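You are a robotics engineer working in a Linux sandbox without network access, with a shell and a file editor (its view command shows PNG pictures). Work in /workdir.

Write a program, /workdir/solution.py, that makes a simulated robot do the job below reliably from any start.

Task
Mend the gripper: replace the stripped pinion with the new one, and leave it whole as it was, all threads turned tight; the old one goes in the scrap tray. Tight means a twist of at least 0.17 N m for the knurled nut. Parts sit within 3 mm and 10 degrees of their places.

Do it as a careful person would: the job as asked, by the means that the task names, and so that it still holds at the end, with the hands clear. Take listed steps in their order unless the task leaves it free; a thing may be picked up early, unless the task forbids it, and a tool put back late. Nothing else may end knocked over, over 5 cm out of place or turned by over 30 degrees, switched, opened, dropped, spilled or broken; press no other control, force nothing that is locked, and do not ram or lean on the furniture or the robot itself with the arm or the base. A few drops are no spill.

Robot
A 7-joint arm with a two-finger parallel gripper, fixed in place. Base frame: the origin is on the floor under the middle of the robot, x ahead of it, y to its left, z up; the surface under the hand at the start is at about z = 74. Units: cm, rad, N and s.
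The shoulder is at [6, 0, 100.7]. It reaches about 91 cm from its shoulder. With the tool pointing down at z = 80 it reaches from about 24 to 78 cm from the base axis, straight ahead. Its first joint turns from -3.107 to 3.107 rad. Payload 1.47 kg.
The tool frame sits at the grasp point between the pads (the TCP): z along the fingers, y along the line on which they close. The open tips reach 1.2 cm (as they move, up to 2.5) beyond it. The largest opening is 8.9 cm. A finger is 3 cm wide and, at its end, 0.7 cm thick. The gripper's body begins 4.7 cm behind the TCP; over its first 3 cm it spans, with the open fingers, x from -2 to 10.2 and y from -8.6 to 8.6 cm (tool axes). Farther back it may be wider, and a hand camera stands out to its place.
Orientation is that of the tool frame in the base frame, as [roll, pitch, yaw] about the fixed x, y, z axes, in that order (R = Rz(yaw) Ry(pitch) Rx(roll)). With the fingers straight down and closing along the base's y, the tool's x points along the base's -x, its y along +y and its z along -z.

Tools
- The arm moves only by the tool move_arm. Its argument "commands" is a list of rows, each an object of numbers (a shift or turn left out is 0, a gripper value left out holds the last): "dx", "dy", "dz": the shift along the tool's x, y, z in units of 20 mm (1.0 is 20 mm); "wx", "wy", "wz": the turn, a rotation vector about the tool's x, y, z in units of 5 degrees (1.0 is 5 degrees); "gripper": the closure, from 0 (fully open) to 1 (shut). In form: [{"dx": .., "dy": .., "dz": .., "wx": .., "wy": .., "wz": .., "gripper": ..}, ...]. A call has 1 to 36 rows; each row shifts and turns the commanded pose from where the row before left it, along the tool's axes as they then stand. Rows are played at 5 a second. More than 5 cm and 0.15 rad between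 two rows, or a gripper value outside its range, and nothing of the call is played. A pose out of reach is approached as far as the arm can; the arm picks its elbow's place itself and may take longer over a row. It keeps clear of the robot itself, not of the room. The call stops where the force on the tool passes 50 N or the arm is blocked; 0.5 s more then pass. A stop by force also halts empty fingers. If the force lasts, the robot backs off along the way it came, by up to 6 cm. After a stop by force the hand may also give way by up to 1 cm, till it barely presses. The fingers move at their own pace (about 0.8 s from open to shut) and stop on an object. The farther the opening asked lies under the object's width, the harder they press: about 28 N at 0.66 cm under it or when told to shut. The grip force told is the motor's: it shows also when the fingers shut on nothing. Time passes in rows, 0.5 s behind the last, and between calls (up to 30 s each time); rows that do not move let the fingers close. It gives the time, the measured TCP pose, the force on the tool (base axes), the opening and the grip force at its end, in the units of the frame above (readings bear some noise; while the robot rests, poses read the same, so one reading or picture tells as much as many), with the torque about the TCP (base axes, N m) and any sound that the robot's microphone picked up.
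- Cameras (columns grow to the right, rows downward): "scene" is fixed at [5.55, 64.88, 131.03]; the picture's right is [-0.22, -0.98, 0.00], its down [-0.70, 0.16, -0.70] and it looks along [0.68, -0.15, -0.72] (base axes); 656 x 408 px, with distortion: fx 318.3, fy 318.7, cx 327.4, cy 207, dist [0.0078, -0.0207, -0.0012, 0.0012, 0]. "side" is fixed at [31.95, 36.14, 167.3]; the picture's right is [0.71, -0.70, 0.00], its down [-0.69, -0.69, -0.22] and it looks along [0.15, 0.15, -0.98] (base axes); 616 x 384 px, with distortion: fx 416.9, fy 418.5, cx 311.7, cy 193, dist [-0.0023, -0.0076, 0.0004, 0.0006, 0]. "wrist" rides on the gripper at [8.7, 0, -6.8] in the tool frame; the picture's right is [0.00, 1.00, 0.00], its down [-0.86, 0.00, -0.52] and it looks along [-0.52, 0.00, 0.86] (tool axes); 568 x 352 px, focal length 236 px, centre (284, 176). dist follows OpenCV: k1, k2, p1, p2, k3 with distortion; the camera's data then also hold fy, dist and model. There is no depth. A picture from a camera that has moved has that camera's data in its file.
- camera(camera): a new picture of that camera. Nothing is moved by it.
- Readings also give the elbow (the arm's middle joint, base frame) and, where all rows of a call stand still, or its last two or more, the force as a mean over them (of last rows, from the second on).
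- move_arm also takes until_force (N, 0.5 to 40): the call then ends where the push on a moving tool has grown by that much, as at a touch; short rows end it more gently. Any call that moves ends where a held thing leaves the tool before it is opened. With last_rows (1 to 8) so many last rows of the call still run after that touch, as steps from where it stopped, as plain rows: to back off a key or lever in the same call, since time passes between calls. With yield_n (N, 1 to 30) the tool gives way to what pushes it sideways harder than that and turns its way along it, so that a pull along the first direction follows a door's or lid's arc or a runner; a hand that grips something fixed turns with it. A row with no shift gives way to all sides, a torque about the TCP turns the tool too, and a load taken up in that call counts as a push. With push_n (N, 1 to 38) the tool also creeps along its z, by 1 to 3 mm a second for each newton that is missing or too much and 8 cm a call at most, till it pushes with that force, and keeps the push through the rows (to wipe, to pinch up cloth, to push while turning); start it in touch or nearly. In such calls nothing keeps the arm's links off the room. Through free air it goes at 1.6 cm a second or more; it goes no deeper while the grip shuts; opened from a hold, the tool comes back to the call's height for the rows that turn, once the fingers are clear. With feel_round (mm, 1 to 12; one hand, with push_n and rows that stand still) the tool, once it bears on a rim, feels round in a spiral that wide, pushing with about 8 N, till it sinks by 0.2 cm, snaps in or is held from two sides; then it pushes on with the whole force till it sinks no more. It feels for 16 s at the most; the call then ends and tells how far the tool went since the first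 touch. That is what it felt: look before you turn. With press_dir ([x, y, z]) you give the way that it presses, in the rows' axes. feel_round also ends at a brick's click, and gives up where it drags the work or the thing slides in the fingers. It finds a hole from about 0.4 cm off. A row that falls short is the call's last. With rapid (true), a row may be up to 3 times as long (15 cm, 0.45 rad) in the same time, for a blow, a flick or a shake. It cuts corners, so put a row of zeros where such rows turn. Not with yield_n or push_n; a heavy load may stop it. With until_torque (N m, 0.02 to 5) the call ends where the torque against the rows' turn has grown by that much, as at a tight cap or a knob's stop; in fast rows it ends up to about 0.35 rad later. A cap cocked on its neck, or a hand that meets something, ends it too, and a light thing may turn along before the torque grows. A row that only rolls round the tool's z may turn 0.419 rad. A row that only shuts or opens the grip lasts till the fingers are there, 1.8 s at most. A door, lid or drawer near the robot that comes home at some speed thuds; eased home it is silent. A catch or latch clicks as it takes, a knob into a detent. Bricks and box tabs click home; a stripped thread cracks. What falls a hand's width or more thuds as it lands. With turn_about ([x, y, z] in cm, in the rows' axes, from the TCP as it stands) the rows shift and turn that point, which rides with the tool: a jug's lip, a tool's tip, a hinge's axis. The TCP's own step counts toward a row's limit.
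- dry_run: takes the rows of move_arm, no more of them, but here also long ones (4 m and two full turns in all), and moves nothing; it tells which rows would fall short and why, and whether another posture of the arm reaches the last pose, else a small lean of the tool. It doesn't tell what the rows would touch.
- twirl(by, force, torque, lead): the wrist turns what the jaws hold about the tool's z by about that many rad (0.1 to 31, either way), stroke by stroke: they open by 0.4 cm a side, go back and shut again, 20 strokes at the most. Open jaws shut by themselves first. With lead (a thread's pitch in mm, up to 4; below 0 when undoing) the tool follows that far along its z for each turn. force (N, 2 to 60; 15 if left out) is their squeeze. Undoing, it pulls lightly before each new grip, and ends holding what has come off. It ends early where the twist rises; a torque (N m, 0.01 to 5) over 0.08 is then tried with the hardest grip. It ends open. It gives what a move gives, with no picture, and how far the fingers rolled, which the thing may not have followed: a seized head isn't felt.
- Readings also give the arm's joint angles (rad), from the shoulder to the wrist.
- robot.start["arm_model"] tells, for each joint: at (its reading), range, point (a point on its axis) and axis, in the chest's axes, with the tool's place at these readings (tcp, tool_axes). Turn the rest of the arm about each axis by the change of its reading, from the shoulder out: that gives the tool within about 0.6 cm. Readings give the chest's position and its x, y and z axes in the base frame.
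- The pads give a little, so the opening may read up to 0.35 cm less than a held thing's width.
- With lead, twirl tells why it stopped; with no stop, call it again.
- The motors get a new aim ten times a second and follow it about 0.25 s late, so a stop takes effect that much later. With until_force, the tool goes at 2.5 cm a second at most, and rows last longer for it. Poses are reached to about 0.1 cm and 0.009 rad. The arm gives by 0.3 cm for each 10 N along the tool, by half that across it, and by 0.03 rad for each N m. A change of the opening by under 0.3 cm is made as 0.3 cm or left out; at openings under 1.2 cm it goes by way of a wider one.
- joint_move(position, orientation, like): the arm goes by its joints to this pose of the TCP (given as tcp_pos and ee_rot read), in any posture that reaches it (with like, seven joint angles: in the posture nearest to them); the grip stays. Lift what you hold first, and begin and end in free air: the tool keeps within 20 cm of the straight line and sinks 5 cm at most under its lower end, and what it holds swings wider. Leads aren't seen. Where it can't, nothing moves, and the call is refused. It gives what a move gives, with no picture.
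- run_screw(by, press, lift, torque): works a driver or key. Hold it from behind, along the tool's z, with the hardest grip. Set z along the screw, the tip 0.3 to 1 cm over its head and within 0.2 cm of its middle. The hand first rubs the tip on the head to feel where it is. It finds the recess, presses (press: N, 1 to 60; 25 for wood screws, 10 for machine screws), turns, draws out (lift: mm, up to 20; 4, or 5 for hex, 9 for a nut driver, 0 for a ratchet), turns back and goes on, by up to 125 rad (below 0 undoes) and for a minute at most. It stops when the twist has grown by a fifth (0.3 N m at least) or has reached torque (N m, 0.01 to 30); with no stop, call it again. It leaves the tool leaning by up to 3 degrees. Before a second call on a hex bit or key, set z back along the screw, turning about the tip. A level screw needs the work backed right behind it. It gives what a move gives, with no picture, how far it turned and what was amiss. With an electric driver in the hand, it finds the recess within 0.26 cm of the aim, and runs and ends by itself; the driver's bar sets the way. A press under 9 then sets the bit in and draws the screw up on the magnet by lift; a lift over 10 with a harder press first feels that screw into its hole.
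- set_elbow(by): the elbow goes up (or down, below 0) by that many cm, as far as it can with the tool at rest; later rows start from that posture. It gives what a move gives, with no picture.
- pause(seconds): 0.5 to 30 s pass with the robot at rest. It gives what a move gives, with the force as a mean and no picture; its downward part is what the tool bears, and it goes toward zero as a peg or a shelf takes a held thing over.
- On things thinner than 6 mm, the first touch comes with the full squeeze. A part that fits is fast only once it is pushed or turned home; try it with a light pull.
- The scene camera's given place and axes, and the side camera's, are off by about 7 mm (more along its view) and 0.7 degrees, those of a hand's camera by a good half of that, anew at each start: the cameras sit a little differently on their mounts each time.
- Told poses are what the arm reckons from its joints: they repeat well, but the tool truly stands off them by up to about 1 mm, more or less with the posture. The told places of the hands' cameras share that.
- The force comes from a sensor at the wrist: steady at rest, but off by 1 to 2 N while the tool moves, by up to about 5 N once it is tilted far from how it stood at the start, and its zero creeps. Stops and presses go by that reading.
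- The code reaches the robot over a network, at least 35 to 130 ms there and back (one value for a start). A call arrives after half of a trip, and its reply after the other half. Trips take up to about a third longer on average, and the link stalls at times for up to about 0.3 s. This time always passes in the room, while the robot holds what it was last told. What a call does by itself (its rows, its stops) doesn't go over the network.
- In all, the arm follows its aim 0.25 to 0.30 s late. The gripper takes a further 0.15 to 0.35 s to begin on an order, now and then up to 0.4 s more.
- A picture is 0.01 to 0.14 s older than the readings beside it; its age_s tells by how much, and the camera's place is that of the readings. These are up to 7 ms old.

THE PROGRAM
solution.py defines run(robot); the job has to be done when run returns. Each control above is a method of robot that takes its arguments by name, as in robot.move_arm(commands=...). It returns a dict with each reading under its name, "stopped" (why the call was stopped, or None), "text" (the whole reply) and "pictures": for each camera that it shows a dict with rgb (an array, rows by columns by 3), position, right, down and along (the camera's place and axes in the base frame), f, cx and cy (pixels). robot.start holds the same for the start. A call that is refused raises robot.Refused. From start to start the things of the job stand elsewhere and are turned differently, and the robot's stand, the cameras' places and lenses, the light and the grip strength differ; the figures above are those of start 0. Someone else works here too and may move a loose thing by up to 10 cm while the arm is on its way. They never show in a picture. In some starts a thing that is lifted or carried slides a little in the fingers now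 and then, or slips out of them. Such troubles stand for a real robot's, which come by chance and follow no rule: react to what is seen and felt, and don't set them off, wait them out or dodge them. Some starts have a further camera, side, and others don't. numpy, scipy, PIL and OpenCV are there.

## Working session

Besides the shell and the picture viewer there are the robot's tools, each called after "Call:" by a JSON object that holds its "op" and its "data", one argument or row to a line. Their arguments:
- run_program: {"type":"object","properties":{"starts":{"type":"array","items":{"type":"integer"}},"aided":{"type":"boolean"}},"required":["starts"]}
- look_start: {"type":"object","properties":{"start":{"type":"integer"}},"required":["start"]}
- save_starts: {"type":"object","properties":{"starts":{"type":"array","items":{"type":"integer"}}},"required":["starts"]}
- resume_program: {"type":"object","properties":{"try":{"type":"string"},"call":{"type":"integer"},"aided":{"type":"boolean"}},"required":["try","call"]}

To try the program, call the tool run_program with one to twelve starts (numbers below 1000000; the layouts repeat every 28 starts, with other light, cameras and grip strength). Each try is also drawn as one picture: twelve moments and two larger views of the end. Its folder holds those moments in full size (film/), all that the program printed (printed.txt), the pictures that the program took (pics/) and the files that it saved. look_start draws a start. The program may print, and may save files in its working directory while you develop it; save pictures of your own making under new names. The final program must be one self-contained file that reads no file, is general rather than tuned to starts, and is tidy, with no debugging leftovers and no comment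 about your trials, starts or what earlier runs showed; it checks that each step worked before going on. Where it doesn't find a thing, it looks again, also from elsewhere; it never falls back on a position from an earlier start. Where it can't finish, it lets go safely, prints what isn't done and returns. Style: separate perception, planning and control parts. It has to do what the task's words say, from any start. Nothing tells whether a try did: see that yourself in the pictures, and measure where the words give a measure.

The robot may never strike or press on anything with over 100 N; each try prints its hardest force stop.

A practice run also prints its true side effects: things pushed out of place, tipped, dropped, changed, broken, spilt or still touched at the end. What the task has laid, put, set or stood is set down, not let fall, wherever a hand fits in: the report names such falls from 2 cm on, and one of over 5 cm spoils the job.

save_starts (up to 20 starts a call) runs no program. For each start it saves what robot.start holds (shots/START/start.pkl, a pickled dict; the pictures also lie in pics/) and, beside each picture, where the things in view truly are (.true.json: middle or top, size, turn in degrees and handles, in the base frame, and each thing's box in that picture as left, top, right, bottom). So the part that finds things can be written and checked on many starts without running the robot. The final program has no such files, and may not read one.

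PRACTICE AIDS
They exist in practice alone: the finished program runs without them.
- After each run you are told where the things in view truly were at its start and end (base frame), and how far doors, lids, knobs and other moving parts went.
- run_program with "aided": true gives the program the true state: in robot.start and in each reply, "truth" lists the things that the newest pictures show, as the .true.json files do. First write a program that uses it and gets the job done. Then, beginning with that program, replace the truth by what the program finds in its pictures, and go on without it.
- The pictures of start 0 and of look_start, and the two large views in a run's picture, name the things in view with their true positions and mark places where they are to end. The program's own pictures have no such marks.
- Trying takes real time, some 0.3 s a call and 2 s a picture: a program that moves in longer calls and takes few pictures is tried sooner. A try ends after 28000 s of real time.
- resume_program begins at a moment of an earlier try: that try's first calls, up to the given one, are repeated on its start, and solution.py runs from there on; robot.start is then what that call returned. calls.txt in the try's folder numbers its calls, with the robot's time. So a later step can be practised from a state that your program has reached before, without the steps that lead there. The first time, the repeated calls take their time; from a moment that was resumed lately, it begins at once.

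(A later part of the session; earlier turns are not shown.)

```bash
cd /workdir/dev; cat p4_find.py p5_plan.py
```

```text
# --------------------------------------------------------- finding things

def on_mat(views, place, radius, table):
    """The share of mat on a ring round a place."""
    mat, seen = np.array([view.colour_at('mat', circle(radius, table) + place * FLAT) for view in views]).swapaxes(0, 1)
    return (mat * seen).sum() / max(seen.sum(), 8)


def blobs(views, part, foot, half_width, count=5):
    """Upright poses, level with a place and round it, where the part's colour fills about its outline."""
    grid = Grid(foot + part.middle, half_width)
    colour, seen = np.array([view.colour_at(part.colour, grid.places) for view in views]).swapaxes(0, 1)
    colour = (colour * seen).sum(0) / np.maximum(seen.sum(0), 1)
    yaws = np.arange(0, np.pi, np.pi / 12) if part.oblong else [0.0]
    scores = []
    for yaw in yaws:
        inside = Grid(ZERO, part.radius + 2).footprint(Pose.level(ZERO, yaw)(part.points) * 0.85)
        outside = cv2.dilate(inside, disc(5)) - cv2.dilate(inside, disc(2))
        scores.append(cv2.filter2D(colour, -1, inside / inside.sum() - 0.7 * outside / outside.sum()))
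    score, best = np.max(scores, 0), np.argmax(scores, 0)
    for _ in range(count):
        cell = np.unravel_index(score.argmax(), score.shape)
        if score[cell] < 0.33:
            return
        yield Pose.level(grid.places[cell] - part.middle, yaws[best[cell]])
        score[apart(grid.places, grid.places[cell]) < part.radius + 1] = 0


def find_upright(views, part, foot, half_width):
    """Poses and overlaps of all that looks like a part standing level with a place, the best first."""
    found = []
    for pose in blobs(views, part, foot, half_width):
        useful = showing(views, part, pose)
        if useful:
            pose, overlap = fit_shape(useful, part, pose, SLIDE_AND_TURN if part.oblong else SLIDE)
            found.append((pose, overlap - (0.1 if len(useful) == 1 < len(views) else 0.0)))
    return sorted((item for item in found if item[1] > 0.45), key=lambda item: -item[1])


def find_covers(views, near, half_width):
    """Poses and overlaps of all that looks like the cover on its body, which stands on the mat."""
    return [(pose, overlap) for pose, overlap in find_upright(views, COVER, at(near, TABLE_Z + BODY_TOP), half_width)
            if on_mat(views, pose.p, BODY.radius + 2, TABLE_Z) > 0.25]


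def showing(views, part, pose):
    return [view for view in views if ShapeMatch(view, part, pose).overlap(pose) > 0.3]


def find_resting(views, part, guess, floor):
    """The pose of a part that may lie any way up on a floor, and its overlap, from close views on different sides."""

    def merit(trial):
        gap = trial[0](part.points)[:, 2].min() - floor
        return trial[1] - 0.25 * max(-gap - 0.1, 0) - 0.1 * np.clip(gap - 0.1, 0, 0.5)

    def fit_stance(lean, yaw):
        axes = spin(yaw * UP) @ spin([0, lean, 0])
        start = Pose(guess(part.middle) - axes @ part.middle, axes)
        return fit_shape(views, part, start, SHIFT_AND_TURN, blurs=(4, 1.5))

    pose, overlap = fit_stance(0.0, guess.yaw)
    if part.oblong:
        pose, overlap = fit_shape(views, part, pose, ANY_WAY)
    sharper, agreeing = fit_edges(views, part.edges, pose, ANY_WAY if part.oblong else SHIFT)
    if agreeing > (0.45 if part.oblong else 0.75):
        return sharper, overlap
    trials = [fit_stance(lean, yaw) for lean in part.stances[1:] for yaw in np.arange(8 if lean < np.pi else 1) * np.pi / 4]
    trials = sorted([(pose, overlap), *trials], key=merit, reverse=True)
    propped = max((fit_shape(views, part, pose, ANY_WAY) for pose, _ in trials[:4]), key=merit)
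    return propped if merit(propped) > merit(trials[0]) + 0.03 else trials[0]


def find_held(view, part, pose):
    """The pose of a part in the fingers, and whether it sits there as expected."""
    x, y, z = view.hand.axes.T
    if part.oblong:
        found, agreeing = fit_edges([view], part.edges, pose, freedoms([x, 0.1 * y, z], [0.05 * x, 0.2 * y, z]),
                                    reaches=(14, 6, 3, 1.5))
        return found, agreeing > 0.6 and found.lean < 0.05
    found, agreeing = fit_edges([view], part.edges, pose, freedoms([x, 0.1 * y]))
    sound = agreeing > (0.5 if part.period else 0.65) and apart(found.p, pose.p) < 0.25
    if part.period:
        gear, overlap = fit_shape([view], part, best_phase(view, part, found), freedoms([x, 0.1 * y], [z]))
        return gear, sound and overlap > 0.75 and apart(gear.p, found.p) < 0.15
    return found, sound


def find_stud(view, seat):
    """A nut's seat on the cover, centred on the stud; the cover has some play round it."""
    found, agreeing = fit_edges([view], [STUD_TIP], seat, SLIDE, reaches=(4, 2, 1.5))
    return found if agreeing > 0.5 and apart(found.p, seat.p) < 0.2 else seat


@dataclass(eq=False)
class Item:
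    """One of the things of the job, and where it was last seen."""
    part: Part
    pose: Pose
    lost: bool = False

    @property
    def upright(self):
        return self.pose.lean < 0.5

    def seen_at(self, pose):
        """Of the poses that look the same, keep the one that is turned least."""
        if self.upright and pose.lean < 0.5:
            turn = self.pose.yaw - pose.yaw
            pose = pose.turned(turn - wrap(turn, np.pi) if self.part.oblong else turn)
        self.pose, self.lost = pose, False


class Scene:
    """What is known of the things of the job."""

    def __init__(self, table, cover):
        self.table = table
        self.body = Item(BODY, cover)
        self.cover = Item(COVER, cover)
        self.nuts = [Item(NUT, cover @ Pose.level(seat)) for seat in NUT_SEATS]
        self.old_pinion = Item(OLD_PINION, cover @ Pose.level(PINION_SEAT))
        self.new_pinion = Item(NEW_PINION, Pose.level(at(cover.p, table)), lost=True)
        self.tray = Item(TRAY, Pose.level(at(cover.p, table)), lost=True)

    def loose_things(self, but):
        things = [self.cover, *self.nuts, self.old_pinion, self.new_pinion, self.tray]
        return [thing for thing in things if thing is not but and not thing.lost]

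    def over(self, thing, place, margin=0.0):
        """Whether a place is within the outline of the body, the cover or the tray."""
        local = thing.pose.inverse()(place)
        return not thing.lost and np.all(np.abs(local[:2]) < thing.part.points.max(0)[:2] + margin)

    def level_at(self, place):
        """The height of what a thing would rest on."""
        levels = [(self.cover, self.cover.pose.p[2] + 0.4), (self.body, self.body.pose.p[2]),
                  (self.tray, self.table + TRAY_FLOOR)]
        return next((level for thing, level in levels if self.over(thing, place)), self.table)

    def stud_under(self, item):
        """The seat of the stud that an upright nut is on, if it is on one."""
        seats = [seat for seat in self.body.pose(NUT_SEATS) if apart(seat, item.pose.p) < 0.5]
        return seats[0] if seats and item.part is NUT and item.upright else None

    def could_be(self, views, item, pose):
        """Whether a look-alike is among the things of the job, and none of the others."""
        twins = [other for other in self.loose_things(item) if other.part is item.part]
        if any(apart(pose.p, twin.pose.p) < 1.5 for twin in twins):
            return False
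        return (self.over(self.body, pose.p, 3.0) or self.over(self.tray, pose.p)
                or on_mat(views, pose.p, item.part.radius + 2, self.table) > 0.25)

    def screened(self, view, item, place=None):
        """A view without what looks like an item, and without the housing if that stands before a place."""
        body = self.body.pose
        if item.part is NUT:
            top = view.covered([HOUSING * FLAT], body, margin=0)
            view = view.without(view.covered([HOUSING, BASE_PLATE, *JAWS], body) & ~top)
            for twin in self.loose_things(item):
                if twin.part is NUT:
                    view = view.without(view.covered(NUT.solids, twin.pose))
        if place is not None:
            spot, camera = body.inverse()([place, view.camera.p])
            beyond = np.abs(spot[:2]) - HOUSING.max(0)[:2]
            wall = beyond.argmax()
            if spot[2] < 0 < beyond[wall] and camera[wall] * np.sign(spot[wall]) < HOUSING.max(0)[wall]:
                view = view.without(view.covered([HOUSING], body, margin=0))
        return view

    def guesses(self, views, item):
        """Rough poses at which views from high up may show an item, the likeliest first."""
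        views = [self.screened(view, item) for view in views]
        body = self.body.pose.p
        found = []
        if item is not self.body:
            found += find_upright(views, item.part, at(body, self.table), 50)
        if item is not self.tray:
            found += find_upright(views, item.part, body, 14 if item.part.oblong else 9)
        found.sort(key=lambda guess: -guess[1])
        return [pose for pose, _ in found if self.could_be(views, item, pose)]

    def track(self, view, item):
        """Bring an item's pose up to date from a close view, or mark it as lost."""
        part = item.part
        view = self.screened(view, item, item.pose(part.middle))
        if not item.upright:
            item.lost = ShapeMatch(view, part, item.pose).lacking(item.pose) > 0.4
            return not item.lost
        ways = SLIDE_AND_TURN if part.oblong else SLIDE

        def fit(guess):
            if part.edges:
                return fit_edges([view], part.edges, guess, ways)
            pose, overlap = fit_shape([view], part, guess, ways)
            return pose, overlap - 0.15

        fits = [fit(item.pose)]
        if fits[0][1] < 0.6:
            fits += [fit(pose) for pose, _ in find_upright([view], part, item.pose.p, 14)
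                     if self.could_be([view], item, pose)]
        pose, quality = max(fits, key=lambda found: found[1])
        item.lost = quality < 0.42
        if not item.lost:
            item.seen_at(pose)
        return not item.lost

    def identify(self, views, item, place):
        """Find out from close views whether an item is near a place, and how it rests there."""
        part = item.part
        fits = []
        for level in self.table + np.array([0.2, 2.6, 5.0]):
            for guess in blobs([self.screened(view, item) for view in views], part, at(place, level), 14, count=3):
                useful = showing([self.screened(view, item, guess(part.middle)) for view in views], part, guess)
                if len(useful) > 1 and self.could_be(views, item, guess):
                    fits.append((*fit_shape(useful, part, guess, SHIFT_AND_TURN, blurs=(4,)), useful))
        for guess, _, useful in sorted(fits, key=lambda fit: -fit[1] - 0.1 * len(fit[2]))[:2]:
            floor = self.level_at(guess(part.middle))
            if floor == self.body.pose.p[2]:
                floor += PINION_SEAT[2]
            pose, overlap = find_resting(useful, part, guess, floor)
            highest = self.table + (8.0 if apart(pose.p, self.body.pose.p) < 11 else TRAY.height)
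            if overlap > part.likeness and self.table - 1 < pose(part.points)[:, 2].min() < highest:
                item.seen_at(self._settled(part, pose))
                return True
        return False

    def _settled(self, part, pose):
        """A measured pose, corrected by what the part must rest on."""
        level = self.level_at(pose(part.middle))
        if part is NUT and pose.lean < 0.1 and -0.8 < pose.p[2] - level < -0.22:
            pose = pose @ Pose(2 * UP, TURNED_OVER)    # its head is too low: the collar is on top
        gap = pose(part.points)[:, 2].min() - level
        return pose.shifted(-gap * UP) if abs(gap) < 0.27 else pose


# ============================================================== planning
# The hand's swing is its yaw less the direction from the shoulder to the hand.

CARRY = 11.0        # height of the TCP over the table: what it holds clears the studs
OUTLOOK = 31.0      # height for wide views, over the tallest things
HOVER = 2.3         # over a grasp: the finger tips clear the part
MOST_SWING = 2.6
MOST_LEAN = 0.95    # beyond this the wrist would come down on the table
PITCH = 0.38        # beyond this the camera would come down on the table
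SWINGS = (1.6, -1.6, 2.3, -2.3, 0.8, -0.8, 0.0)


class Setback(Exception):
    """A step did not work out."""


class Reach:
    """Which poses the arm can take."""

    HAND_LENGTH, WRIST_OFFSET, ARM_LENGTH = 24.7, 7.6, 63.8

    def __init__(self, shoulder):
        self.shoulder = shoulder

    def azimuth(self, place):
        return np.arctan2(*(place - self.shoulder)[1::-1])

    def swing(self, hand):
        return wrap(hand.yaw - self.azimuth(hand.p))

    def reaches(self, hand):
        up = hand.axes[:, 2]
        wrist = hand.p + self.HAND_LENGTH * up - self.shoulder
        aside = wrist - (wrist @ up) * up
        return np.linalg.norm(wrist - self.WRIST_OFFSET * aside / np.linalg.norm(aside)) <= self.ARM_LENGTH

    def pose(self, place, swing, lean=0.0):
        """The hand at a place, its fingers leaning outward by an angle, or by more if it takes that to get there."""
        azimuth = self.azimuth(place)
        level = spin((azimuth + np.clip(swing, -MOST_SWING, MOST_SWING)) * UP)
        for angle in np.arange(lean, MOST_LEAN + 0.02, 0.02):
            hand = Pose(place, spin(angle * along(azimuth - np.pi / 2)) @ level)
            if self.reaches(hand):
                break
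        return hand


class Planner:
    """Chooses poses for the hand, by a map of how high things stand on the table."""

    TALL = 30.0     # anything unknown
    LOW = 2.0       # unknown things that are narrow, such as hoses
    SLOPE = 2.2     # how steeply unknown things are taken to rise when a part has rolled up to them

    def __init__(self, scene, reach, views):
        self.scene, self.reach = scene, reach
        self.failures = []      # poses of the hand at which something went wrong
        self.grid = Grid(at(scene.body.pose.p, scene.table), 50)
        places = self.grid.places
        mat, seen = np.array([view.colour_at('mat', places) for view in views]).swapaxes(0, 1)
        covered = (seen * mat).max(0) < 0.5
        self.bare = ~covered & ((seen * (1 - mat)).max(0) < 0.5)
        wide = cv2.morphologyEx(np.uint8(covered), cv2.MORPH_OPEN, disc(1.2 / Grid.CELL)) > 0
        self.fixed = np.where(cv2.dilate(np.uint8(wide), disc(2)) & covered, self.TALL, self.LOW * covered)
        table_top = cv2.erode(self.grid.footprint(places[self.bare]), disc(3)) > 0
        self.fixed[~table_top & (apart(places, reach.shoulder) < apart(scene.body.pose.p, reach.shoulder))] = 0.0
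        for thing in (scene.new_pinion, scene.tray, scene.body):
            self.fixed[apart(places, thing.pose.p) < thing.part.radius + 2] = 0.0

    def heights(self, but, sloped=False):
        scene, heights = self.scene, self.fixed.copy()
        if sloped:
            inside = Grid.CELL * cv2.distanceTransform(np.uint8(heights > 0), cv2.DIST_L2, 5)
            heights = np.minimum(heights, self.SLOPE * inside)
        solids = [scene.body.pose(solid) for solid in (HOUSING, BASE_PLATE, *JAWS, *FITTINGS)]
        for thing in scene.loose_things(but):
            solids += [thing.pose(solid) for solid in (TRAY_WALLS if thing is scene.tray else thing.part.solids)]
        for points in solids:
            under = self.grid.footprint(points) > 0
            heights[under] = np.maximum(heights[under], points[:, 2].max() - scene.table)
        return heights

    def _depths(self, points, heights):
        """How far some points lie under the map."""
        columns, rows = np.clip(self.grid.cells(points), 0, len(heights) - 1).T
        return heights[rows, columns] + self.scene.table - points[:, 2]

    def _nearness(self, opening, item):
        """A measure, for poses of the hand, of how close it comes to anything but an item."""
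        heights, outside = self.heights(item), hand_points(opening)
        margins = [(cv2.dilate(heights, disc(margin / Grid.CELL)), weight)
                   for margin, weight in ((0.0, 30), (0.8, 5), (2.0, 1))]
        return lambda hand: sum(weight * np.sum(self._depths(hand(outside), grown) > 0) for grown, weight in margins)

    def clearest(self, hands, opening, item):
        return min(hands, key=self._nearness(opening, item))

    def _failed_at(self, hand, distance):
        return any(apart(hand.p, other.p) < distance and abs(hand.p[2] - other.p[2]) < 3
                   and np.linalg.norm(turn_of(hand.axes.T @ other.axes)) < 0.15 for other in self.failures)

    def hanging(self, place, swing, lean=0.0):
        """A pose of the hand at a place that it can also take at carrying height."""
        return Pose(place, self.reach.pose(at(place, self.scene.table + CARRY), swing, lean).axes)

    def viewpoints(self, item, place):
        """Three poses for close views of a place from different sides."""
        above = at(place, self.scene.table + CARRY + 1)
        return [self.clearest([self.reach.pose(above, swing) for swing in swings], WIDEST, item)
                for swings in ((2.1, 2.5, 1.6), (0.0, 0.7, -0.7, 1.2, -1.2), (-2.1, -2.5, -1.6))]

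    def opening_for(self, item):
        return (item.part.grip_width if item.upright else 2 * item.part.radius) + 1.6

    def grasp(self, item, swing=None):
        """The pose of the hand for taking an item."""
        opening = self.opening_for(item)
        heights, nearness = self.heights(item, sloped=True), self._nearness(opening, item)

        def raised(hand):
            return hand.shifted(max(self._depths(hand(hand_points(opening)), heights).max() + 0.15, 0) * UP)

        if item.upright:
            hands = [hand for hand in map(raised, self._grasps_upright(item, swing))
                     if swing is not None or self._bite(item, hand) > -0.1]
            if hands:
                return min(hands, key=nearness)
        options = []
        for hand, drawback in self._grasps_awkward(item):
            hand = raised(hand)
            bite = self._bite(item, hand)
            if bite > -0.3:
                drawback += max(0.4 - bite, 0) + 3 * max(-bite, 0) + nearness(hand) / 1000
                options.append((drawback + self._failed_at(hand, 1.0), hand))
        if not options:
            raise Setback(f'there is no room for the fingers round the {item.part.name}')
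        return min(options, key=lambda option: option[0])[1]

    @staticmethod
    def _bite(item, hand):
        """How far the finger tips would reach past the middle of an item, or past where it is gripped as a rule."""
        part = item.part
        spots = (hand.inverse() @ item.pose)([part.middle, (part.grip_height - 1.85) * UP])
        bites = spots[:, 2] + finger_reach(part.grip_width) - 1.2 * abs(hand.axes[2, 1])
        return np.max(bites - 10 * np.maximum(np.abs(spots[:, :2]).max(1) - 1.2, 0))

    def _grasps_upright(self, item, swing):
        pinch = item.pose((item.part.grip_height - 1.8) * UP)
        swings = SWINGS
        if swing is not None:
            swings = [swing]
        elif item.part.oblong:
            swing = wrap(item.pose.yaw + np.pi / 2 - self.reach.azimuth(pinch))
            swings = [swing if abs(swing) < MOST_SWING else wrap(swing + np.pi)]
        elif self.hanging(pinch, 0.0).lean > 0.01:
            swings = (MOST_SWING, -MOST_SWING, 0.0)
        for swing in swings:
            hand = self.hanging(pinch, swing)
            yield Pose(hand(1.8 * UP) + 1.5 * np.sin(hand.lean) * UP, hand.axes)

    def _grasps_awkward(self, item):
        """Grasps of a part that lies or is hemmed in, each with a measure of its drawback.

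        The best have the part's top toward the hand's x and the hand pitched that way: leaning the hand outward
        then stands the part up. The others just get it out into the open.
        """
        top = item.pose.axes[:, 2]
        lying = abs(top[2]) < 0.97
        first = np.arctan2(top[1], top[0]) if lying else self.scene.body.pose.yaw
        for turn in np.arange(16) * np.pi / 8:
            swing = wrap(first + turn - self.reach.azimuth(item.pose.p))
            righting = not item.upright and (turn == 0 or not lying)
            askew = 0.8 + 0.3 * abs(np.sin(2 * turn)) if lying and not righting else 0.0
            for pitch in (PITCH, 0.2, 0.0) if righting else (0.0,):
                for offset in (0.5, 0.1, -0.5, 1.1, -1.1):
                    hand = self._astride(item, swing, pitch, offset)
                    if abs(swing) < MOST_SWING and (pitch == 0 or self.reach.reaches(hand.shifted(CARRY * UP))):
                        yield hand, askew + 1.5 * (PITCH - pitch) + 0.25 * (offset - 0.3 * righting) ** 2

    def _astride(self, item, swing, pitch, offset):
        """The fingers on either side of a part, their tips just over what it rests on."""
        hand = self.hanging(item.pose(item.part.middle), swing) @ Pose(ZERO, spin([0, pitch, 0]))
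        hand = Pose(hand([offset, 0, 2.0]), hand.axes)
        floor = item.pose(item.part.points)[:, 2].min()
        if item.upright:
            floor = item.pose((item.part.grip_height - NUT.grip_height) * UP)[2]
        return hand.shifted((floor + 0.15 - hand(hand_points(2.0))[:, 2].min()) * UP)

    def setting_down(self, item, grip, place, swing, lean=0.0):
        """The pose of the hand in which it, or the item that it holds, first touches a level place."""
        hand = self.hanging(place, swing, lean)
        lowest = hand(np.vstack([grip(item.part.points), hand_points(item.part.grip_width)]))[:, 2].min()
        return hand.shifted(place - at((hand @ grip)(item.part.middle), lowest))

    def parking(self, item, grip):
        """The pose of the hand for setting an item down on the bare mat.

        The item is stood up as far as can be; if the grip is wrong for that, it is laid ready for a better one.
        """
        top = np.arctan2(grip.axes[1, 2], grip.axes[0, 2] + 0.01)
        lean, swings, regrasp = min(grip.lean, MOST_LEAN), [-top], 0.0
        if lean < 0.04:
            lean, swings = 0.0, SWINGS
        elif lean > 0.5 and abs(top) > 0.5:
            lean, swings, regrasp = 0.0, [s for s in wrap(np.array(SWINGS) - top) if abs(s) < MOST_SWING], top
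        hands = [self.setting_down(item, grip, place, swing, lean)
                 for place in self._free_places(item, lean) for swing in swings]
        nearness = self._nearness(item.part.grip_width + 1.6, item)
        return min(hands, key=lambda h: nearness(h) + nearness(h.turned(regrasp)) + 1e4 * self._failed_at(h, 4.0))

    def _free_places(self, item, lean):
        """Places on the bare mat, the nearest to the body first; a leaning hand needs a wider choice."""
        places = self.grid.places[::4, ::4].reshape(-1, 3)
        room = cv2.distanceTransform(np.uint8(self.bare & (self.heights(item) == 0)), cv2.DIST_L2, 5)
        lacking = np.maximum(max(item.part.radius + 1, 4.4) - Grid.CELL * room[::4, ::4].ravel(), 0)
        distance = apart(places, self.reach.shoulder)
        in_reach = (distance > 36 + 22 * np.sin(lean)) & (distance < 68 + 6 * np.sin(lean))
        cost = apart(places, self.scene.body.pose.p) + 20 * lacking + 1000 * ~in_reach
        return [places[k] for k in np.argsort(cost)[:int(60 + 150 * lean)] if cost[k] < cost.min() + 12 + 10 * lean]

    def scrapping(self, item, grip):
        """The pose of the hand for setting an item down in the tray."""
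        place = self.scene.tray.pose(TRAY_FLOOR * UP)
        if self.hanging(place, 0.0).lean > 0.01:
            place = place - along(self.reach.azimuth(place))
        hands = [self.setting_down(item, grip, place, swing) for swing in (2.3, -2.3, *SWINGS)]
        return self.clearest(hands, item.part.grip_width + 1.6, item)

    def fitting(self, item, grip, seat):
        """The pose of the hand that puts an item on a seat, with the camera square to the body."""
        turn = self.scene.body.pose.yaw + np.pi / 2 - (seat @ grip.inverse()).yaw
        if item.part.period:
            turn -= wrap(turn, item.part.period)
        return seat.turned(turn) @ grip.inverse()
```

```bash
cd /workdir/dev; cat p6_ctl.py; sed -n 1,200p p7_job.py
```

```text
# =============================================================== control

def row(shift=ZERO, turn=ZERO):
    """A row for move_arm from a shift and a turn along the hand's axes."""
    values = [*TURNED_OVER @ shift / 2, *np.degrees(TURNED_OVER @ turn) / 5]
    return dict(zip(('dx', 'dy', 'dz', 'wx', 'wy', 'wz'), map(float, values)))


def closure(opening):
    return {'gripper': float(np.clip(1 - opening / WIDEST, 0, 1))}


def rolling(angle, step=0.4):
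    count = int(np.ceil(abs(angle) / step - 1e-9))
    return [row(turn=angle / count * UP) for _ in range(count)]


class Arm:
    """The robot's arm, hand and wrist camera."""

    def __init__(self, robot):
        self.robot = robot
        self.reach = Reach(np.add(robot.start['chest position'], robot.start['arm_model']['point'][0]))
        self._note(robot.start)
        self.mount = self.pose.inverse() @ told_camera(robot.start['pictures']['wrist'])

    def _note(self, reply):
        axes = Rotation.from_euler('xyz', reply['ee_rot']).as_matrix()
        self.pose = Pose(np.array(reply['tcp_pos'], float), axes @ TURNED_OVER)
        self.opening = reply['gripper_width']
        last_joint = reply['joint angles'][6]
        self.swing = wrap(self.reach.swing(self.pose) + last_joint) - last_joint
        return reply['stopped']

    def _call(self, control, **arguments):
        """Returns why the call was stopped, if it was."""
        try:
            return self._note(control(**arguments))
        except self.robot.Refused as refusal:
            raise Setback(f'the robot refused: {refusal}') from refusal

    def _play(self, rows, **options):
        for first in range(0, len(rows), 36):
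            stopped = self._call(self.robot.move_arm, commands=rows[first:first + 36], **options)
            if stopped:
                return stopped
        return None

    def _insist(self, rows, **options):
        stopped = self._play(rows, **options)
        if stopped:
            raise Setback(stopped)

    def look(self):
        return View(self.robot.camera(camera='wrist')['pictures']['wrist'], self.pose, self.mount, self.opening)

    def grip(self, opening):
        self._play([closure(opening)])

    def go(self, target, opening=None, guard=None):
        """Move in a straight line; with a guard, slowly and only until that force is met."""
        start = self.pose
        first = self.reach.azimuth(start.p) + self.swing
        turn = self.reach.azimuth(target.p) + self.reach.swing(target) - first
        shift, tilt = target.p - start.p, target.tilt - start.tilt
        count = int(max(np.linalg.norm(shift) / (0.5 if guard else 3), (abs(turn) + np.linalg.norm(tilt)) / 0.14)) + 1
        way = [Pose(start.p + t * shift, spin(start.tilt + t * tilt) @ spin((first + t * turn) * UP))
               for t in np.linspace(0, 1, count + 1)]
        steps = [a.inverse() @ b for a, b in zip(way, way[1:])]
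        rows = [row(step.p, turn_of(step.axes)) for step in steps] + [row()]
        if opening is not None:
            rows[0].update(closure(opening))
        self._insist(rows, **({'until_force': guard} if guard else {}))
        if np.linalg.norm(self.pose.p - target.p) > 1.5:
            raise Setback('the arm fell short')

    def settle(self, target):
        """Take out the last small errors in yaw and at the foot of a held part, always arriving from above."""
        foot = -3 * UP
        for _ in range(6):
            shift = self.pose.axes.T @ (FLAT * (target(foot) - self.pose(foot)))
            turn = np.clip(wrap(target.yaw - self.pose.yaw), -0.1, 0.1)
            if np.linalg.norm(shift) < 0.03 and abs(turn) < 0.006:
                return
            self._insist([row(shift + 0.4 * UP, turn * UP), row(-0.4 * UP), row(), row()])

    def probe(self, rise, force):
        """Creep up or down; tell whether something stopped the hand."""
        count = int(abs(rise) / 0.2) + 1
        return bool(self._play([row(self.pose.axes.T @ UP * rise / count)] * count, until_force=force))

    def feel_for_hole(self):
        self._play([row()] * 10, push_n=6, feel_round=3)

    def rock(self, angle):
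        """Turn to and fro under a light push."""
        self._play(rolling(angle, 0.03) + rolling(-2 * angle, 0.03) + rolling(angle, 0.03), push_n=4)

    def twist(self, angle, torque=None):
        """Shut the fingers and turn, gently at first; tell whether a torque stopped the turn."""
        start = np.copysign(0.4, angle)
        rows = [closure(0)] + rolling(start, 0.1) + rolling(angle - start)
        return bool(self._play(rows, **({'until_torque': torque} if torque else {})))

    def wind_back(self, angle, opening, rise):
        self._insist([closure(opening)] + rolling(angle) + [row(rise * UP)])

    def comes_free(self):
        """Pull lightly on what the fingers hold; go back if it is fast."""
        height = self.pose.p[2]
        if not self.probe(0.5, 4):
            return True
        self._insist([row((height - self.pose.p[2]) * UP), row()])
        return False

    def twirl_tight(self, torque):
        """Run a thread home; tell whether the twist reached a torque."""
        for _ in range(4):
            stopped = self._call(self.robot.twirl, by=20, force=20, lead=10 * THREAD_PITCH, torque=torque)
            if stopped:
                return 'torque asked' in stopped
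        return False


# =============================================================== the job

ATTEMPTS = 5
STROKE = 4.0        # one turn of the wrist on a nut
STROKE_RISE = STROKE / (2 * np.pi) * THREAD_PITCH
TIGHT = 0.25        # N m; a margin over the 0.17 asked for


class Hopeless(Exception):
    """The job cannot be finished."""


def rise_to(arm, height, opening=None):
    if arm.pose.p[2] < height - 0.5 or opening is not None:
        place = at(arm.pose.p, max(height, arm.pose.p[2]))
        straight_up = Pose(place, arm.pose.axes)
        arm.go(straight_up if arm.reach.reaches(straight_up) else arm.reach.pose(place, arm.swing), opening)


def look_round(arm, place, table):
    """Three wide views of a place, each from another side."""
    rise_to(arm, table + OUTLOOK)
    shoulder = arm.reach.shoulder
    distance = np.clip(apart(place, shoulder) - 6, 36, 62)
    above = at(shoulder + distance * along(arm.reach.azimuth(place)), table + OUTLOOK)
    views = []
    for swing in np.copysign(2.0, arm.swing) * np.array([1, 0, -1]):
        arm.go(arm.reach.pose(above, swing))
        views.append(arm.look())
    return views


class Survey:
    """Finds the gripper, and measures the wrist camera's mount and the table's height on it."""

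    def __init__(self, arm):
        self.arm = arm

    def carry_out(self):
        """Returns the scene and the wide views of it."""
        for guess in self._guesses():
            views = look_round(self.arm, guess, TABLE_Z)
            for cover, overlap in find_covers(views, guess, 12)[:1]:
                mount, cover, agreeing = calibrate(views, self.arm.mount, cover)
                if overlap > 0.55 and agreeing > 0.6:
                    self.arm.mount = mount
                    return self._measure(views, cover), views
        raise Hopeless('the gripper was not found')

    def _guesses(self):
        """Where the cover may be: by the first pictures, then by a sweep of the wrist camera."""
        arm, shoulder = self.arm, self.arm.reach.shoulder
        views = [View(picture, arm.pose, arm.mount, arm.opening) if name == 'wrist' else View(picture)
                 for name, picture in arm.robot.start['pictures'].items()]
        ahead = arm.reach.azimuth(arm.pose.p)
        yield from self._covers_in(views)
        for azimuth in ahead + np.array([0.0, 0.6, -0.6]):
            yield from self._covers_in(look_round(arm, shoulder + 55 * along(azimuth), TABLE_Z))

    def _covers_in(self, views):
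        shoulder = self.arm.reach.shoulder
        found = sorted((f for view in views for f in find_covers([view], shoulder, 85)), key=lambda f: -f[1])
        return [pose.p for pose, _ in found if 30 < apart(pose.p, shoulder) < 80][:3]

    def _measure(self, wide_views, cover):
        arm = self.arm
        views, side = list(wide_views), np.sign(arm.swing)
        for swing, height in ((2, 18), (0, 18), (-2, 18), (-2, CARRY), (-0.7, CARRY), (0.7, CARRY), (2, CARRY)):
            arm.go(arm.reach.pose(at(cover.p, TABLE_Z + height), side * swing))
            views.append(arm.look())
        mount, cover, agreeing = calibrate(views, arm.mount, cover)
        if agreeing < 0.6:
            raise Hopeless('the cover could not be measured')
        if abs(wrap(cover.yaw + np.pi / 2 - arm.reach.azimuth(cover.p))) > np.pi / 2:
            cover = cover.turned(np.pi)
        error = (self._touch(cover) - cover(PINION_SEAT)[2] - OLD_PINION.height) * UP
        arm.mount = mount.shifted(error)
        for view in wide_views:
            view.camera = view.hand @ arm.mount
        return Scene(TABLE_Z + error[2], cover.shifted(error))

    def _touch(self, cover):
        """The height of the hub that stands out of the cover."""
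        arm = self.arm
        arm.grip(0)
        arm.go(Pose(at(cover.p, TABLE_Z + CARRY - 1), cover.turned(np.pi / 2).axes), guard=6)
        if not arm.probe(-3, 3):
            raise Hopeless('the gripper was not felt where it was seen')
        height = arm.pose.p[2] - finger_reach(0.0)
        rise_to(arm, TABLE_Z + CARRY)
        return height


class Handler:
    """Finds, takes, carries and sets down the loose parts."""

    def __init__(self, arm, scene, views):
        self.arm, self.scene = arm, scene
        self.held = self.grip = self.held_width = None
        for item in (scene.tray, scene.new_pinion):
            for pose in scene.guesses(views, item)[:1]:
                item.seen_at(pose)
        self.planner = Planner(scene, arm.reach, views)

    # ---- getting about

    def travel(self, target, opening=None):
        """Go over a pose at carrying height; wide turns are made over the body, where there is room."""
        arm, body = self.arm, self.scene.body.pose.p
        height = max(target.p[2], self.scene.table + CARRY)
        rise_to(arm, self.scene.table + CARRY)
        swing = arm.reach.swing(target)
        if abs(swing - arm.swing) > 0.6 or arm.pose.p[2] > height + 5:
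            if apart(arm.pose.p, body) > 7:
                arm.go(arm.reach.pose(at(body, arm.pose.p[2]), arm.swing))
            if apart(target.p, body) > 7:
                arm.go(arm.reach.pose(at(body, height), swing))
        arm.go(Pose(at(target.p, height), target.axes), opening)
        self.check_held()

    def look(self):
        view = self.arm.look()
        return self.past_held(view) if self.held else view

    def past_held(self, view):
        return view.without(view.covered(self.held.part.solids, view.hand @ self.grip))

    def stays(self, item, tolerance):
        """Look whether an item is still where it was."""
        before = item.pose.p
        return self.scene.track(self.look(), item) and apart(item.pose.p, before) < tolerance

    def search(self, item):
        """Look for a lost item: close to where it was last, then from high up round the body and beside it."""
        arm, scene = self.arm, self.scene
        print(f'Looking for the {item.part.name}.')
        rise_to(arm, scene.table + CARRY)
        if not self.held:
            arm.grip(WIDEST)
        if item.part.stances and self._inspect(item, item.pose.p):
            return
        body = scene.body.pose.p
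        aside = 22 * along(arm.reach.azimuth(body) + np.pi / 2)
        for place in (item.pose.p, body, body + aside, body - aside):
            self.travel(arm.reach.pose(body, arm.swing))
            for guess in scene.guesses(look_round(arm, place, scene.table), item)[:3]:
                if not item.part.stances:
                    item.seen_at(guess)
                if not item.part.stances or self._inspect(item, guess.p):
                    return
        raise Hopeless(f'the {item.part.name} was not found')

    def _inspect(self, item, place):
        """Look closely round a place; if the item is off to one side, look at it again there."""
        if not self.scene.identify(self._views_of(item, place), item, place):
            return False
        if apart(item.pose.p, place) > 5:
            self.scene.identify(self._views_of(item, item.pose.p), item, item.pose.p)
        return True

    def _views_of(self, item, place):
        views = []
        for hand in self.planner.viewpoints(item, place)[::1 if self.arm.swing > 0 else -1]:
            self.travel(hand)
            views.append(self.look())
        return views

    def home_in(self, item, plan, hover, tolerance):
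        """Bring the hand just over the pose that a plan gives for an item, following the item if it is moved."""
        for _ in range(ATTEMPTS):
            if item.lost:
                self.search(item)
            relative = item.pose.inverse() @ plan()
            self.travel(item.pose @ relative, None if self.held else self.planner.opening_for(item))
            if self.stays(item, 1.0):
                self.arm.go((item.pose @ relative).shifted(hover * UP), guard=8)
                if self.stays(item, tolerance):
                    return item.pose @ relative
        raise Setback(f'the {item.part.name} could not be followed')

    # ---- taking and leaving

    def reach_round(self, item, swing=None):
        """Put the open fingers round an item."""
        for _ in range(ATTEMPTS):
            hand = self.home_in(item, lambda: self.planner.grasp(item, swing), HOVER, 0.3)
            self.arm.settle(hand.shifted(HOVER * UP))
            if not item.upright:
                if self.arm.probe(hand.p[2] - self.arm.pose.p[2], 3):
                    self.arm.probe(0.2, 6)
                return
            self.arm.go(hand, guard=6)
            if self.stays(item, 0.3):
                return
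        raise Setback(f'the {item.part.name} did not stay between the fingers')

    def pick(self, item):
        arm = self.arm
```

```bash
cd /workdir/dev; sed -n 200,440p p7_job.py
```

```text
        arm = self.arm
        self.reach_round(item)
        grip = arm.pose.inverse() @ item.pose
        arm.grip(0)
        if arm.opening < 1.0 or item.upright and abs(arm.opening - item.part.grip_width) > 0.4:
            item.lost = True
            raise Setback(f'the fingers missed the {item.part.name}')
        self.hold(item, grip.shifted([0, -grip(item.part.middle)[1], 0]))
        if arm.probe(2.5, 8):
            self.check_held()
            self.let_go()
            item.lost = True
            raise Setback(f'the {item.part.name} is caught on something')

    def hold(self, item, grip):
        self.held, self.grip, self.held_width = item, grip, self.arm.opening

    def check_held(self):
        item = self.held
        if item:
            item.pose = self.arm.pose @ self.grip
            if abs(self.arm.opening - self.held_width) > 0.6:
                self.held, item.lost = None, True
                raise Setback(f'the {item.part.name} slipped out of the fingers')

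    def check_grip(self, view):
        """Measure how the held item sits in the fingers."""
        pose, sound = find_held(view, self.held.part, view.hand @ self.grip)
        if not sound:
            raise Setback(f'the {self.held.part.name} has shifted in the fingers')
        self.grip = view.hand.inverse() @ pose

    def let_go(self):
        self.arm.grip(self.held_width + 1.6)
        self.held = None

    def set_down(self, hand, level):
        """Lower the held item until it touches, let go, and see where it stands."""
        arm, item = self.arm, self.held
        arm.go(hand.shifted(2 * UP), guard=6)
        touched = arm.probe(-3, 3)
        self.check_held()
        if not touched:
            raise Setback(f'nothing was felt under the {item.part.name}')
        self.let_go()
        tumbles = item.pose.lean > 0.1
        item.pose = Pose.level(at(item.pose.p, level), item.pose.yaw)
        arm.go(arm.pose.shifted(4 * UP), guard=8)
        if tumbles or not self.stays(item, 1.0):
            self.search(item)

    def park(self, item):
        """Set the held item down on the mat."""
        hand = self.planner.parking(item, self.grip)
        self.travel(hand)
        self.set_down(hand, self.scene.table)

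    def recover(self):
        """After a setback, get the hand out of the way with whatever it still holds."""
        self.planner.failures.append(self.arm.pose)
        try:
            self.check_held()
        except Setback as setback:
            print(f'Also, {setback}.')
        if not self.held:
            self.arm.grip(min(max(self.arm.opening + 1.6, 3.2), WIDEST))
        rise_to(self.arm, self.scene.table + CARRY)


class Repair:
    """The steps of the repair."""

    def __init__(self, arm):
        scene, views = Survey(arm).carry_out()
        self.arm, self.scene = arm, scene
        self.handler = Handler(arm, scene, views)
        self.planner = self.handler.planner

    def steps(self):
        scene, park = self.scene, self.handler.park
        return [('take off the first nut', scene.nuts[0], park),
                ('take off the second nut', scene.nuts[1], park),
                ('take off the cover', scene.cover, park),
                ('put the stripped pinion in the scrap tray', scene.old_pinion, self.scrap),
                ('fit the new pinion', scene.new_pinion, self.fit_pinion),
                ('put the cover back', scene.cover, self.fit_cover),
                ('screw the first nut tight', scene.nuts[0], self.fit_nut),
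                ('screw the second nut tight', scene.nuts[1], self.fit_nut)]

    def move(self, item, put):
        """Take an item and put it somewhere; after a setback, start again with a fresh grip."""
        for _ in range(ATTEMPTS):
            try:
                if self.handler.held:
                    self.handler.park(item)
                    item.lost = True
                self.take(item)
                return put(item)
            except Setback as setback:
                print(f'Trying again: {setback}.')
                self.handler.recover()
        raise Hopeless(f'too many setbacks with the {item.part.name}')

    def take(self, item):
        """Get an item into the hand, upright; one that lies or is far off is first stood up close by."""
        handler = self.handler
        for _ in range(ATTEMPTS):
            if item.lost:
                handler.search(item)
            if self.scene.stud_under(item) is None:
                handler.pick(item)
            else:
                self.unscrew(item)
            if handler.grip.lean < 0.04 or item is self.scene.old_pinion:
                return
            handler.park(item)
        raise Setback(f'the {item.part.name} would not stand up')

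    def unscrew(self, nut):
        arm = self.arm
        left = self.scene.stud_under(nut)[2] + THREAD_LENGTH - nut.pose.p[2]
        self.handler.reach_round(nut, swing=-STROKE / 2)
        for _ in range(16):
            if arm.twist(STROKE) or abs(arm.opening - NUT.grip_width) > 0.4:
                break
            left -= STROKE_RISE
            if left < 0 and arm.comes_free():
                return self.handler.hold(nut, Pose.level(-NUT.grip_height * UP))
            arm.wind_back(-STROKE, NUT.grip_width + 1, STROKE_RISE if left > 0 else 0.0)
        nut.lost = True
        raise Setback('the nut did not come off')

    def scrap(self, pinion):
        handler, scene = self.handler, self.scene
        hand = handler.home_in(scene.tray, lambda: self.planner.scrapping(pinion, handler.grip), TRAY.height, 1.0)
        handler.set_down(hand, scene.table + TRAY_FLOOR)
        if not scene.track(handler.look(), scene.tray):
            handler.search(scene.tray)
        if not scene.over(scene.tray, pinion.pose(pinion.part.middle), -1.0):
            raise Setback('the stripped pinion is not in the tray')

    def fit_pinion(self, pinion):
        self.fit(pinion, self.scene.body, PINION_SEAT, depth=1.7)

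    def fit_cover(self, cover):
        self.fit(cover, self.scene.body, ZERO, depth=1.9)

    def fit_nut(self, nut):
        seat = NUT_SEATS[self.scene.nuts.index(nut)]
        self.fit(nut, self.scene.cover, seat + THREAD_LENGTH * UP, depth=STUD_LENGTH - THREAD_LENGTH)
        self.tighten(nut)
        self.confirm(nut, self.scene.cover, seat, tolerance=0.2)

    def fit(self, item, base, seat, depth):
        """Lower the held item to a seat on the body or the cover; it slides on over a depth."""
        arm, handler = self.arm, self.handler
        target = self.aim(item, base, seat)
        hand = self.planner.fitting(item, handler.grip, target)
        arm.go(hand.shifted((depth + 0.6) * UP), guard=6)
        arm.settle(hand.shifted((depth + 0.6) * UP))
        arm.probe(-(depth + 1.1), 4)
        for remedy in (arm.feel_for_hole, lambda: arm.rock(0.2), None):
            handler.check_held()
            if item.pose.p[2] < target.p[2] + 0.3:
                break
            if not remedy:
                raise Setback(f'the {item.part.name} did not go in')
            remedy()
        handler.let_go()
        self.confirm(item, base, seat, tolerance=0.25)

    def aim(self, item, base, seat):
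        """Carry the held item over a seat, and measure both."""
        handler = self.handler
        for _ in range(ATTEMPTS):
            if base.lost:
                handler.search(base)
            before = base.pose.p
            handler.travel(self.planner.fitting(item, handler.grip, base.pose @ Pose.level(seat)))
            view = self.arm.look()
            handler.check_grip(view)
            view = handler.past_held(view)
            if self.scene.track(view, base) and apart(base.pose.p, before) < 1.0:
                self.scene.body.pose = base.pose
                target = base.pose @ Pose.level(seat)
                return find_stud(view, target) if item.part is NUT else target
        raise Setback(f'the {base.part.name} could not be followed')

    def confirm(self, item, base, seat, tolerance):
        """Look from above whether an item sits on its seat; seen aslant, one that is too high seems aside."""
        handler, scene = self.handler, self.scene
        handler.travel(Pose(base.pose(seat), base.pose.turned(np.pi / 2).axes))
        view = handler.look()
        if item is not scene.cover:
            scene.track(view, base)
        item.pose = base.pose @ Pose.level(seat)
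        if not scene.track(view, item) or apart(item.pose.p, base.pose(seat)) > tolerance + (item is scene.cover):
            item.lost = True
            raise Setback(f'the {item.part.name} does not sit on its seat')

    def tighten(self, nut):
        arm = self.arm
        self.handler.reach_round(nut, swing=STROKE / 2)
        for _ in range(int(THREAD_LENGTH / STROKE_RISE) - 1):
            if arm.twist(-STROKE, torque=0.08):
                break
            arm.wind_back(STROKE, NUT.grip_width + 1, -STROKE_RISE)
        if not arm.twirl_tight(TIGHT):
            nut.lost = True
            raise Setback('the nut did not come tight')

    def withdraw(self):
        """Set down what is still held, and take the hand away."""
        handler = self.handler
        handler.recover()
        if handler.held:
            handler.park(handler.held)
        handler.travel(self.arm.reach.pose(self.scene.body.pose.p, self.arm.swing))
        rise_to(self.arm, self.scene.table + 22, WIDEST)


def run(robot):
    arm = Arm(robot)
    try:
        repair = Repair(arm)
    except (Hopeless, Setback) as trouble:
        print(f'Nothing is done: {trouble}.')
        return
    steps = repair.steps()
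    try:
        while steps:
            repair.move(*steps[0][1:])
            print(f'Done: {steps.pop(0)[0]}.')
    except (Hopeless, Setback) as trouble:
        print(f'Giving up: {trouble}. Not done: {"; ".join(step[0] for step in steps)}.')
    try:
        repair.withdraw()
    except (Hopeless, Setback) as trouble:
        print(f'The hand could not be taken clear: {trouble}.')
```

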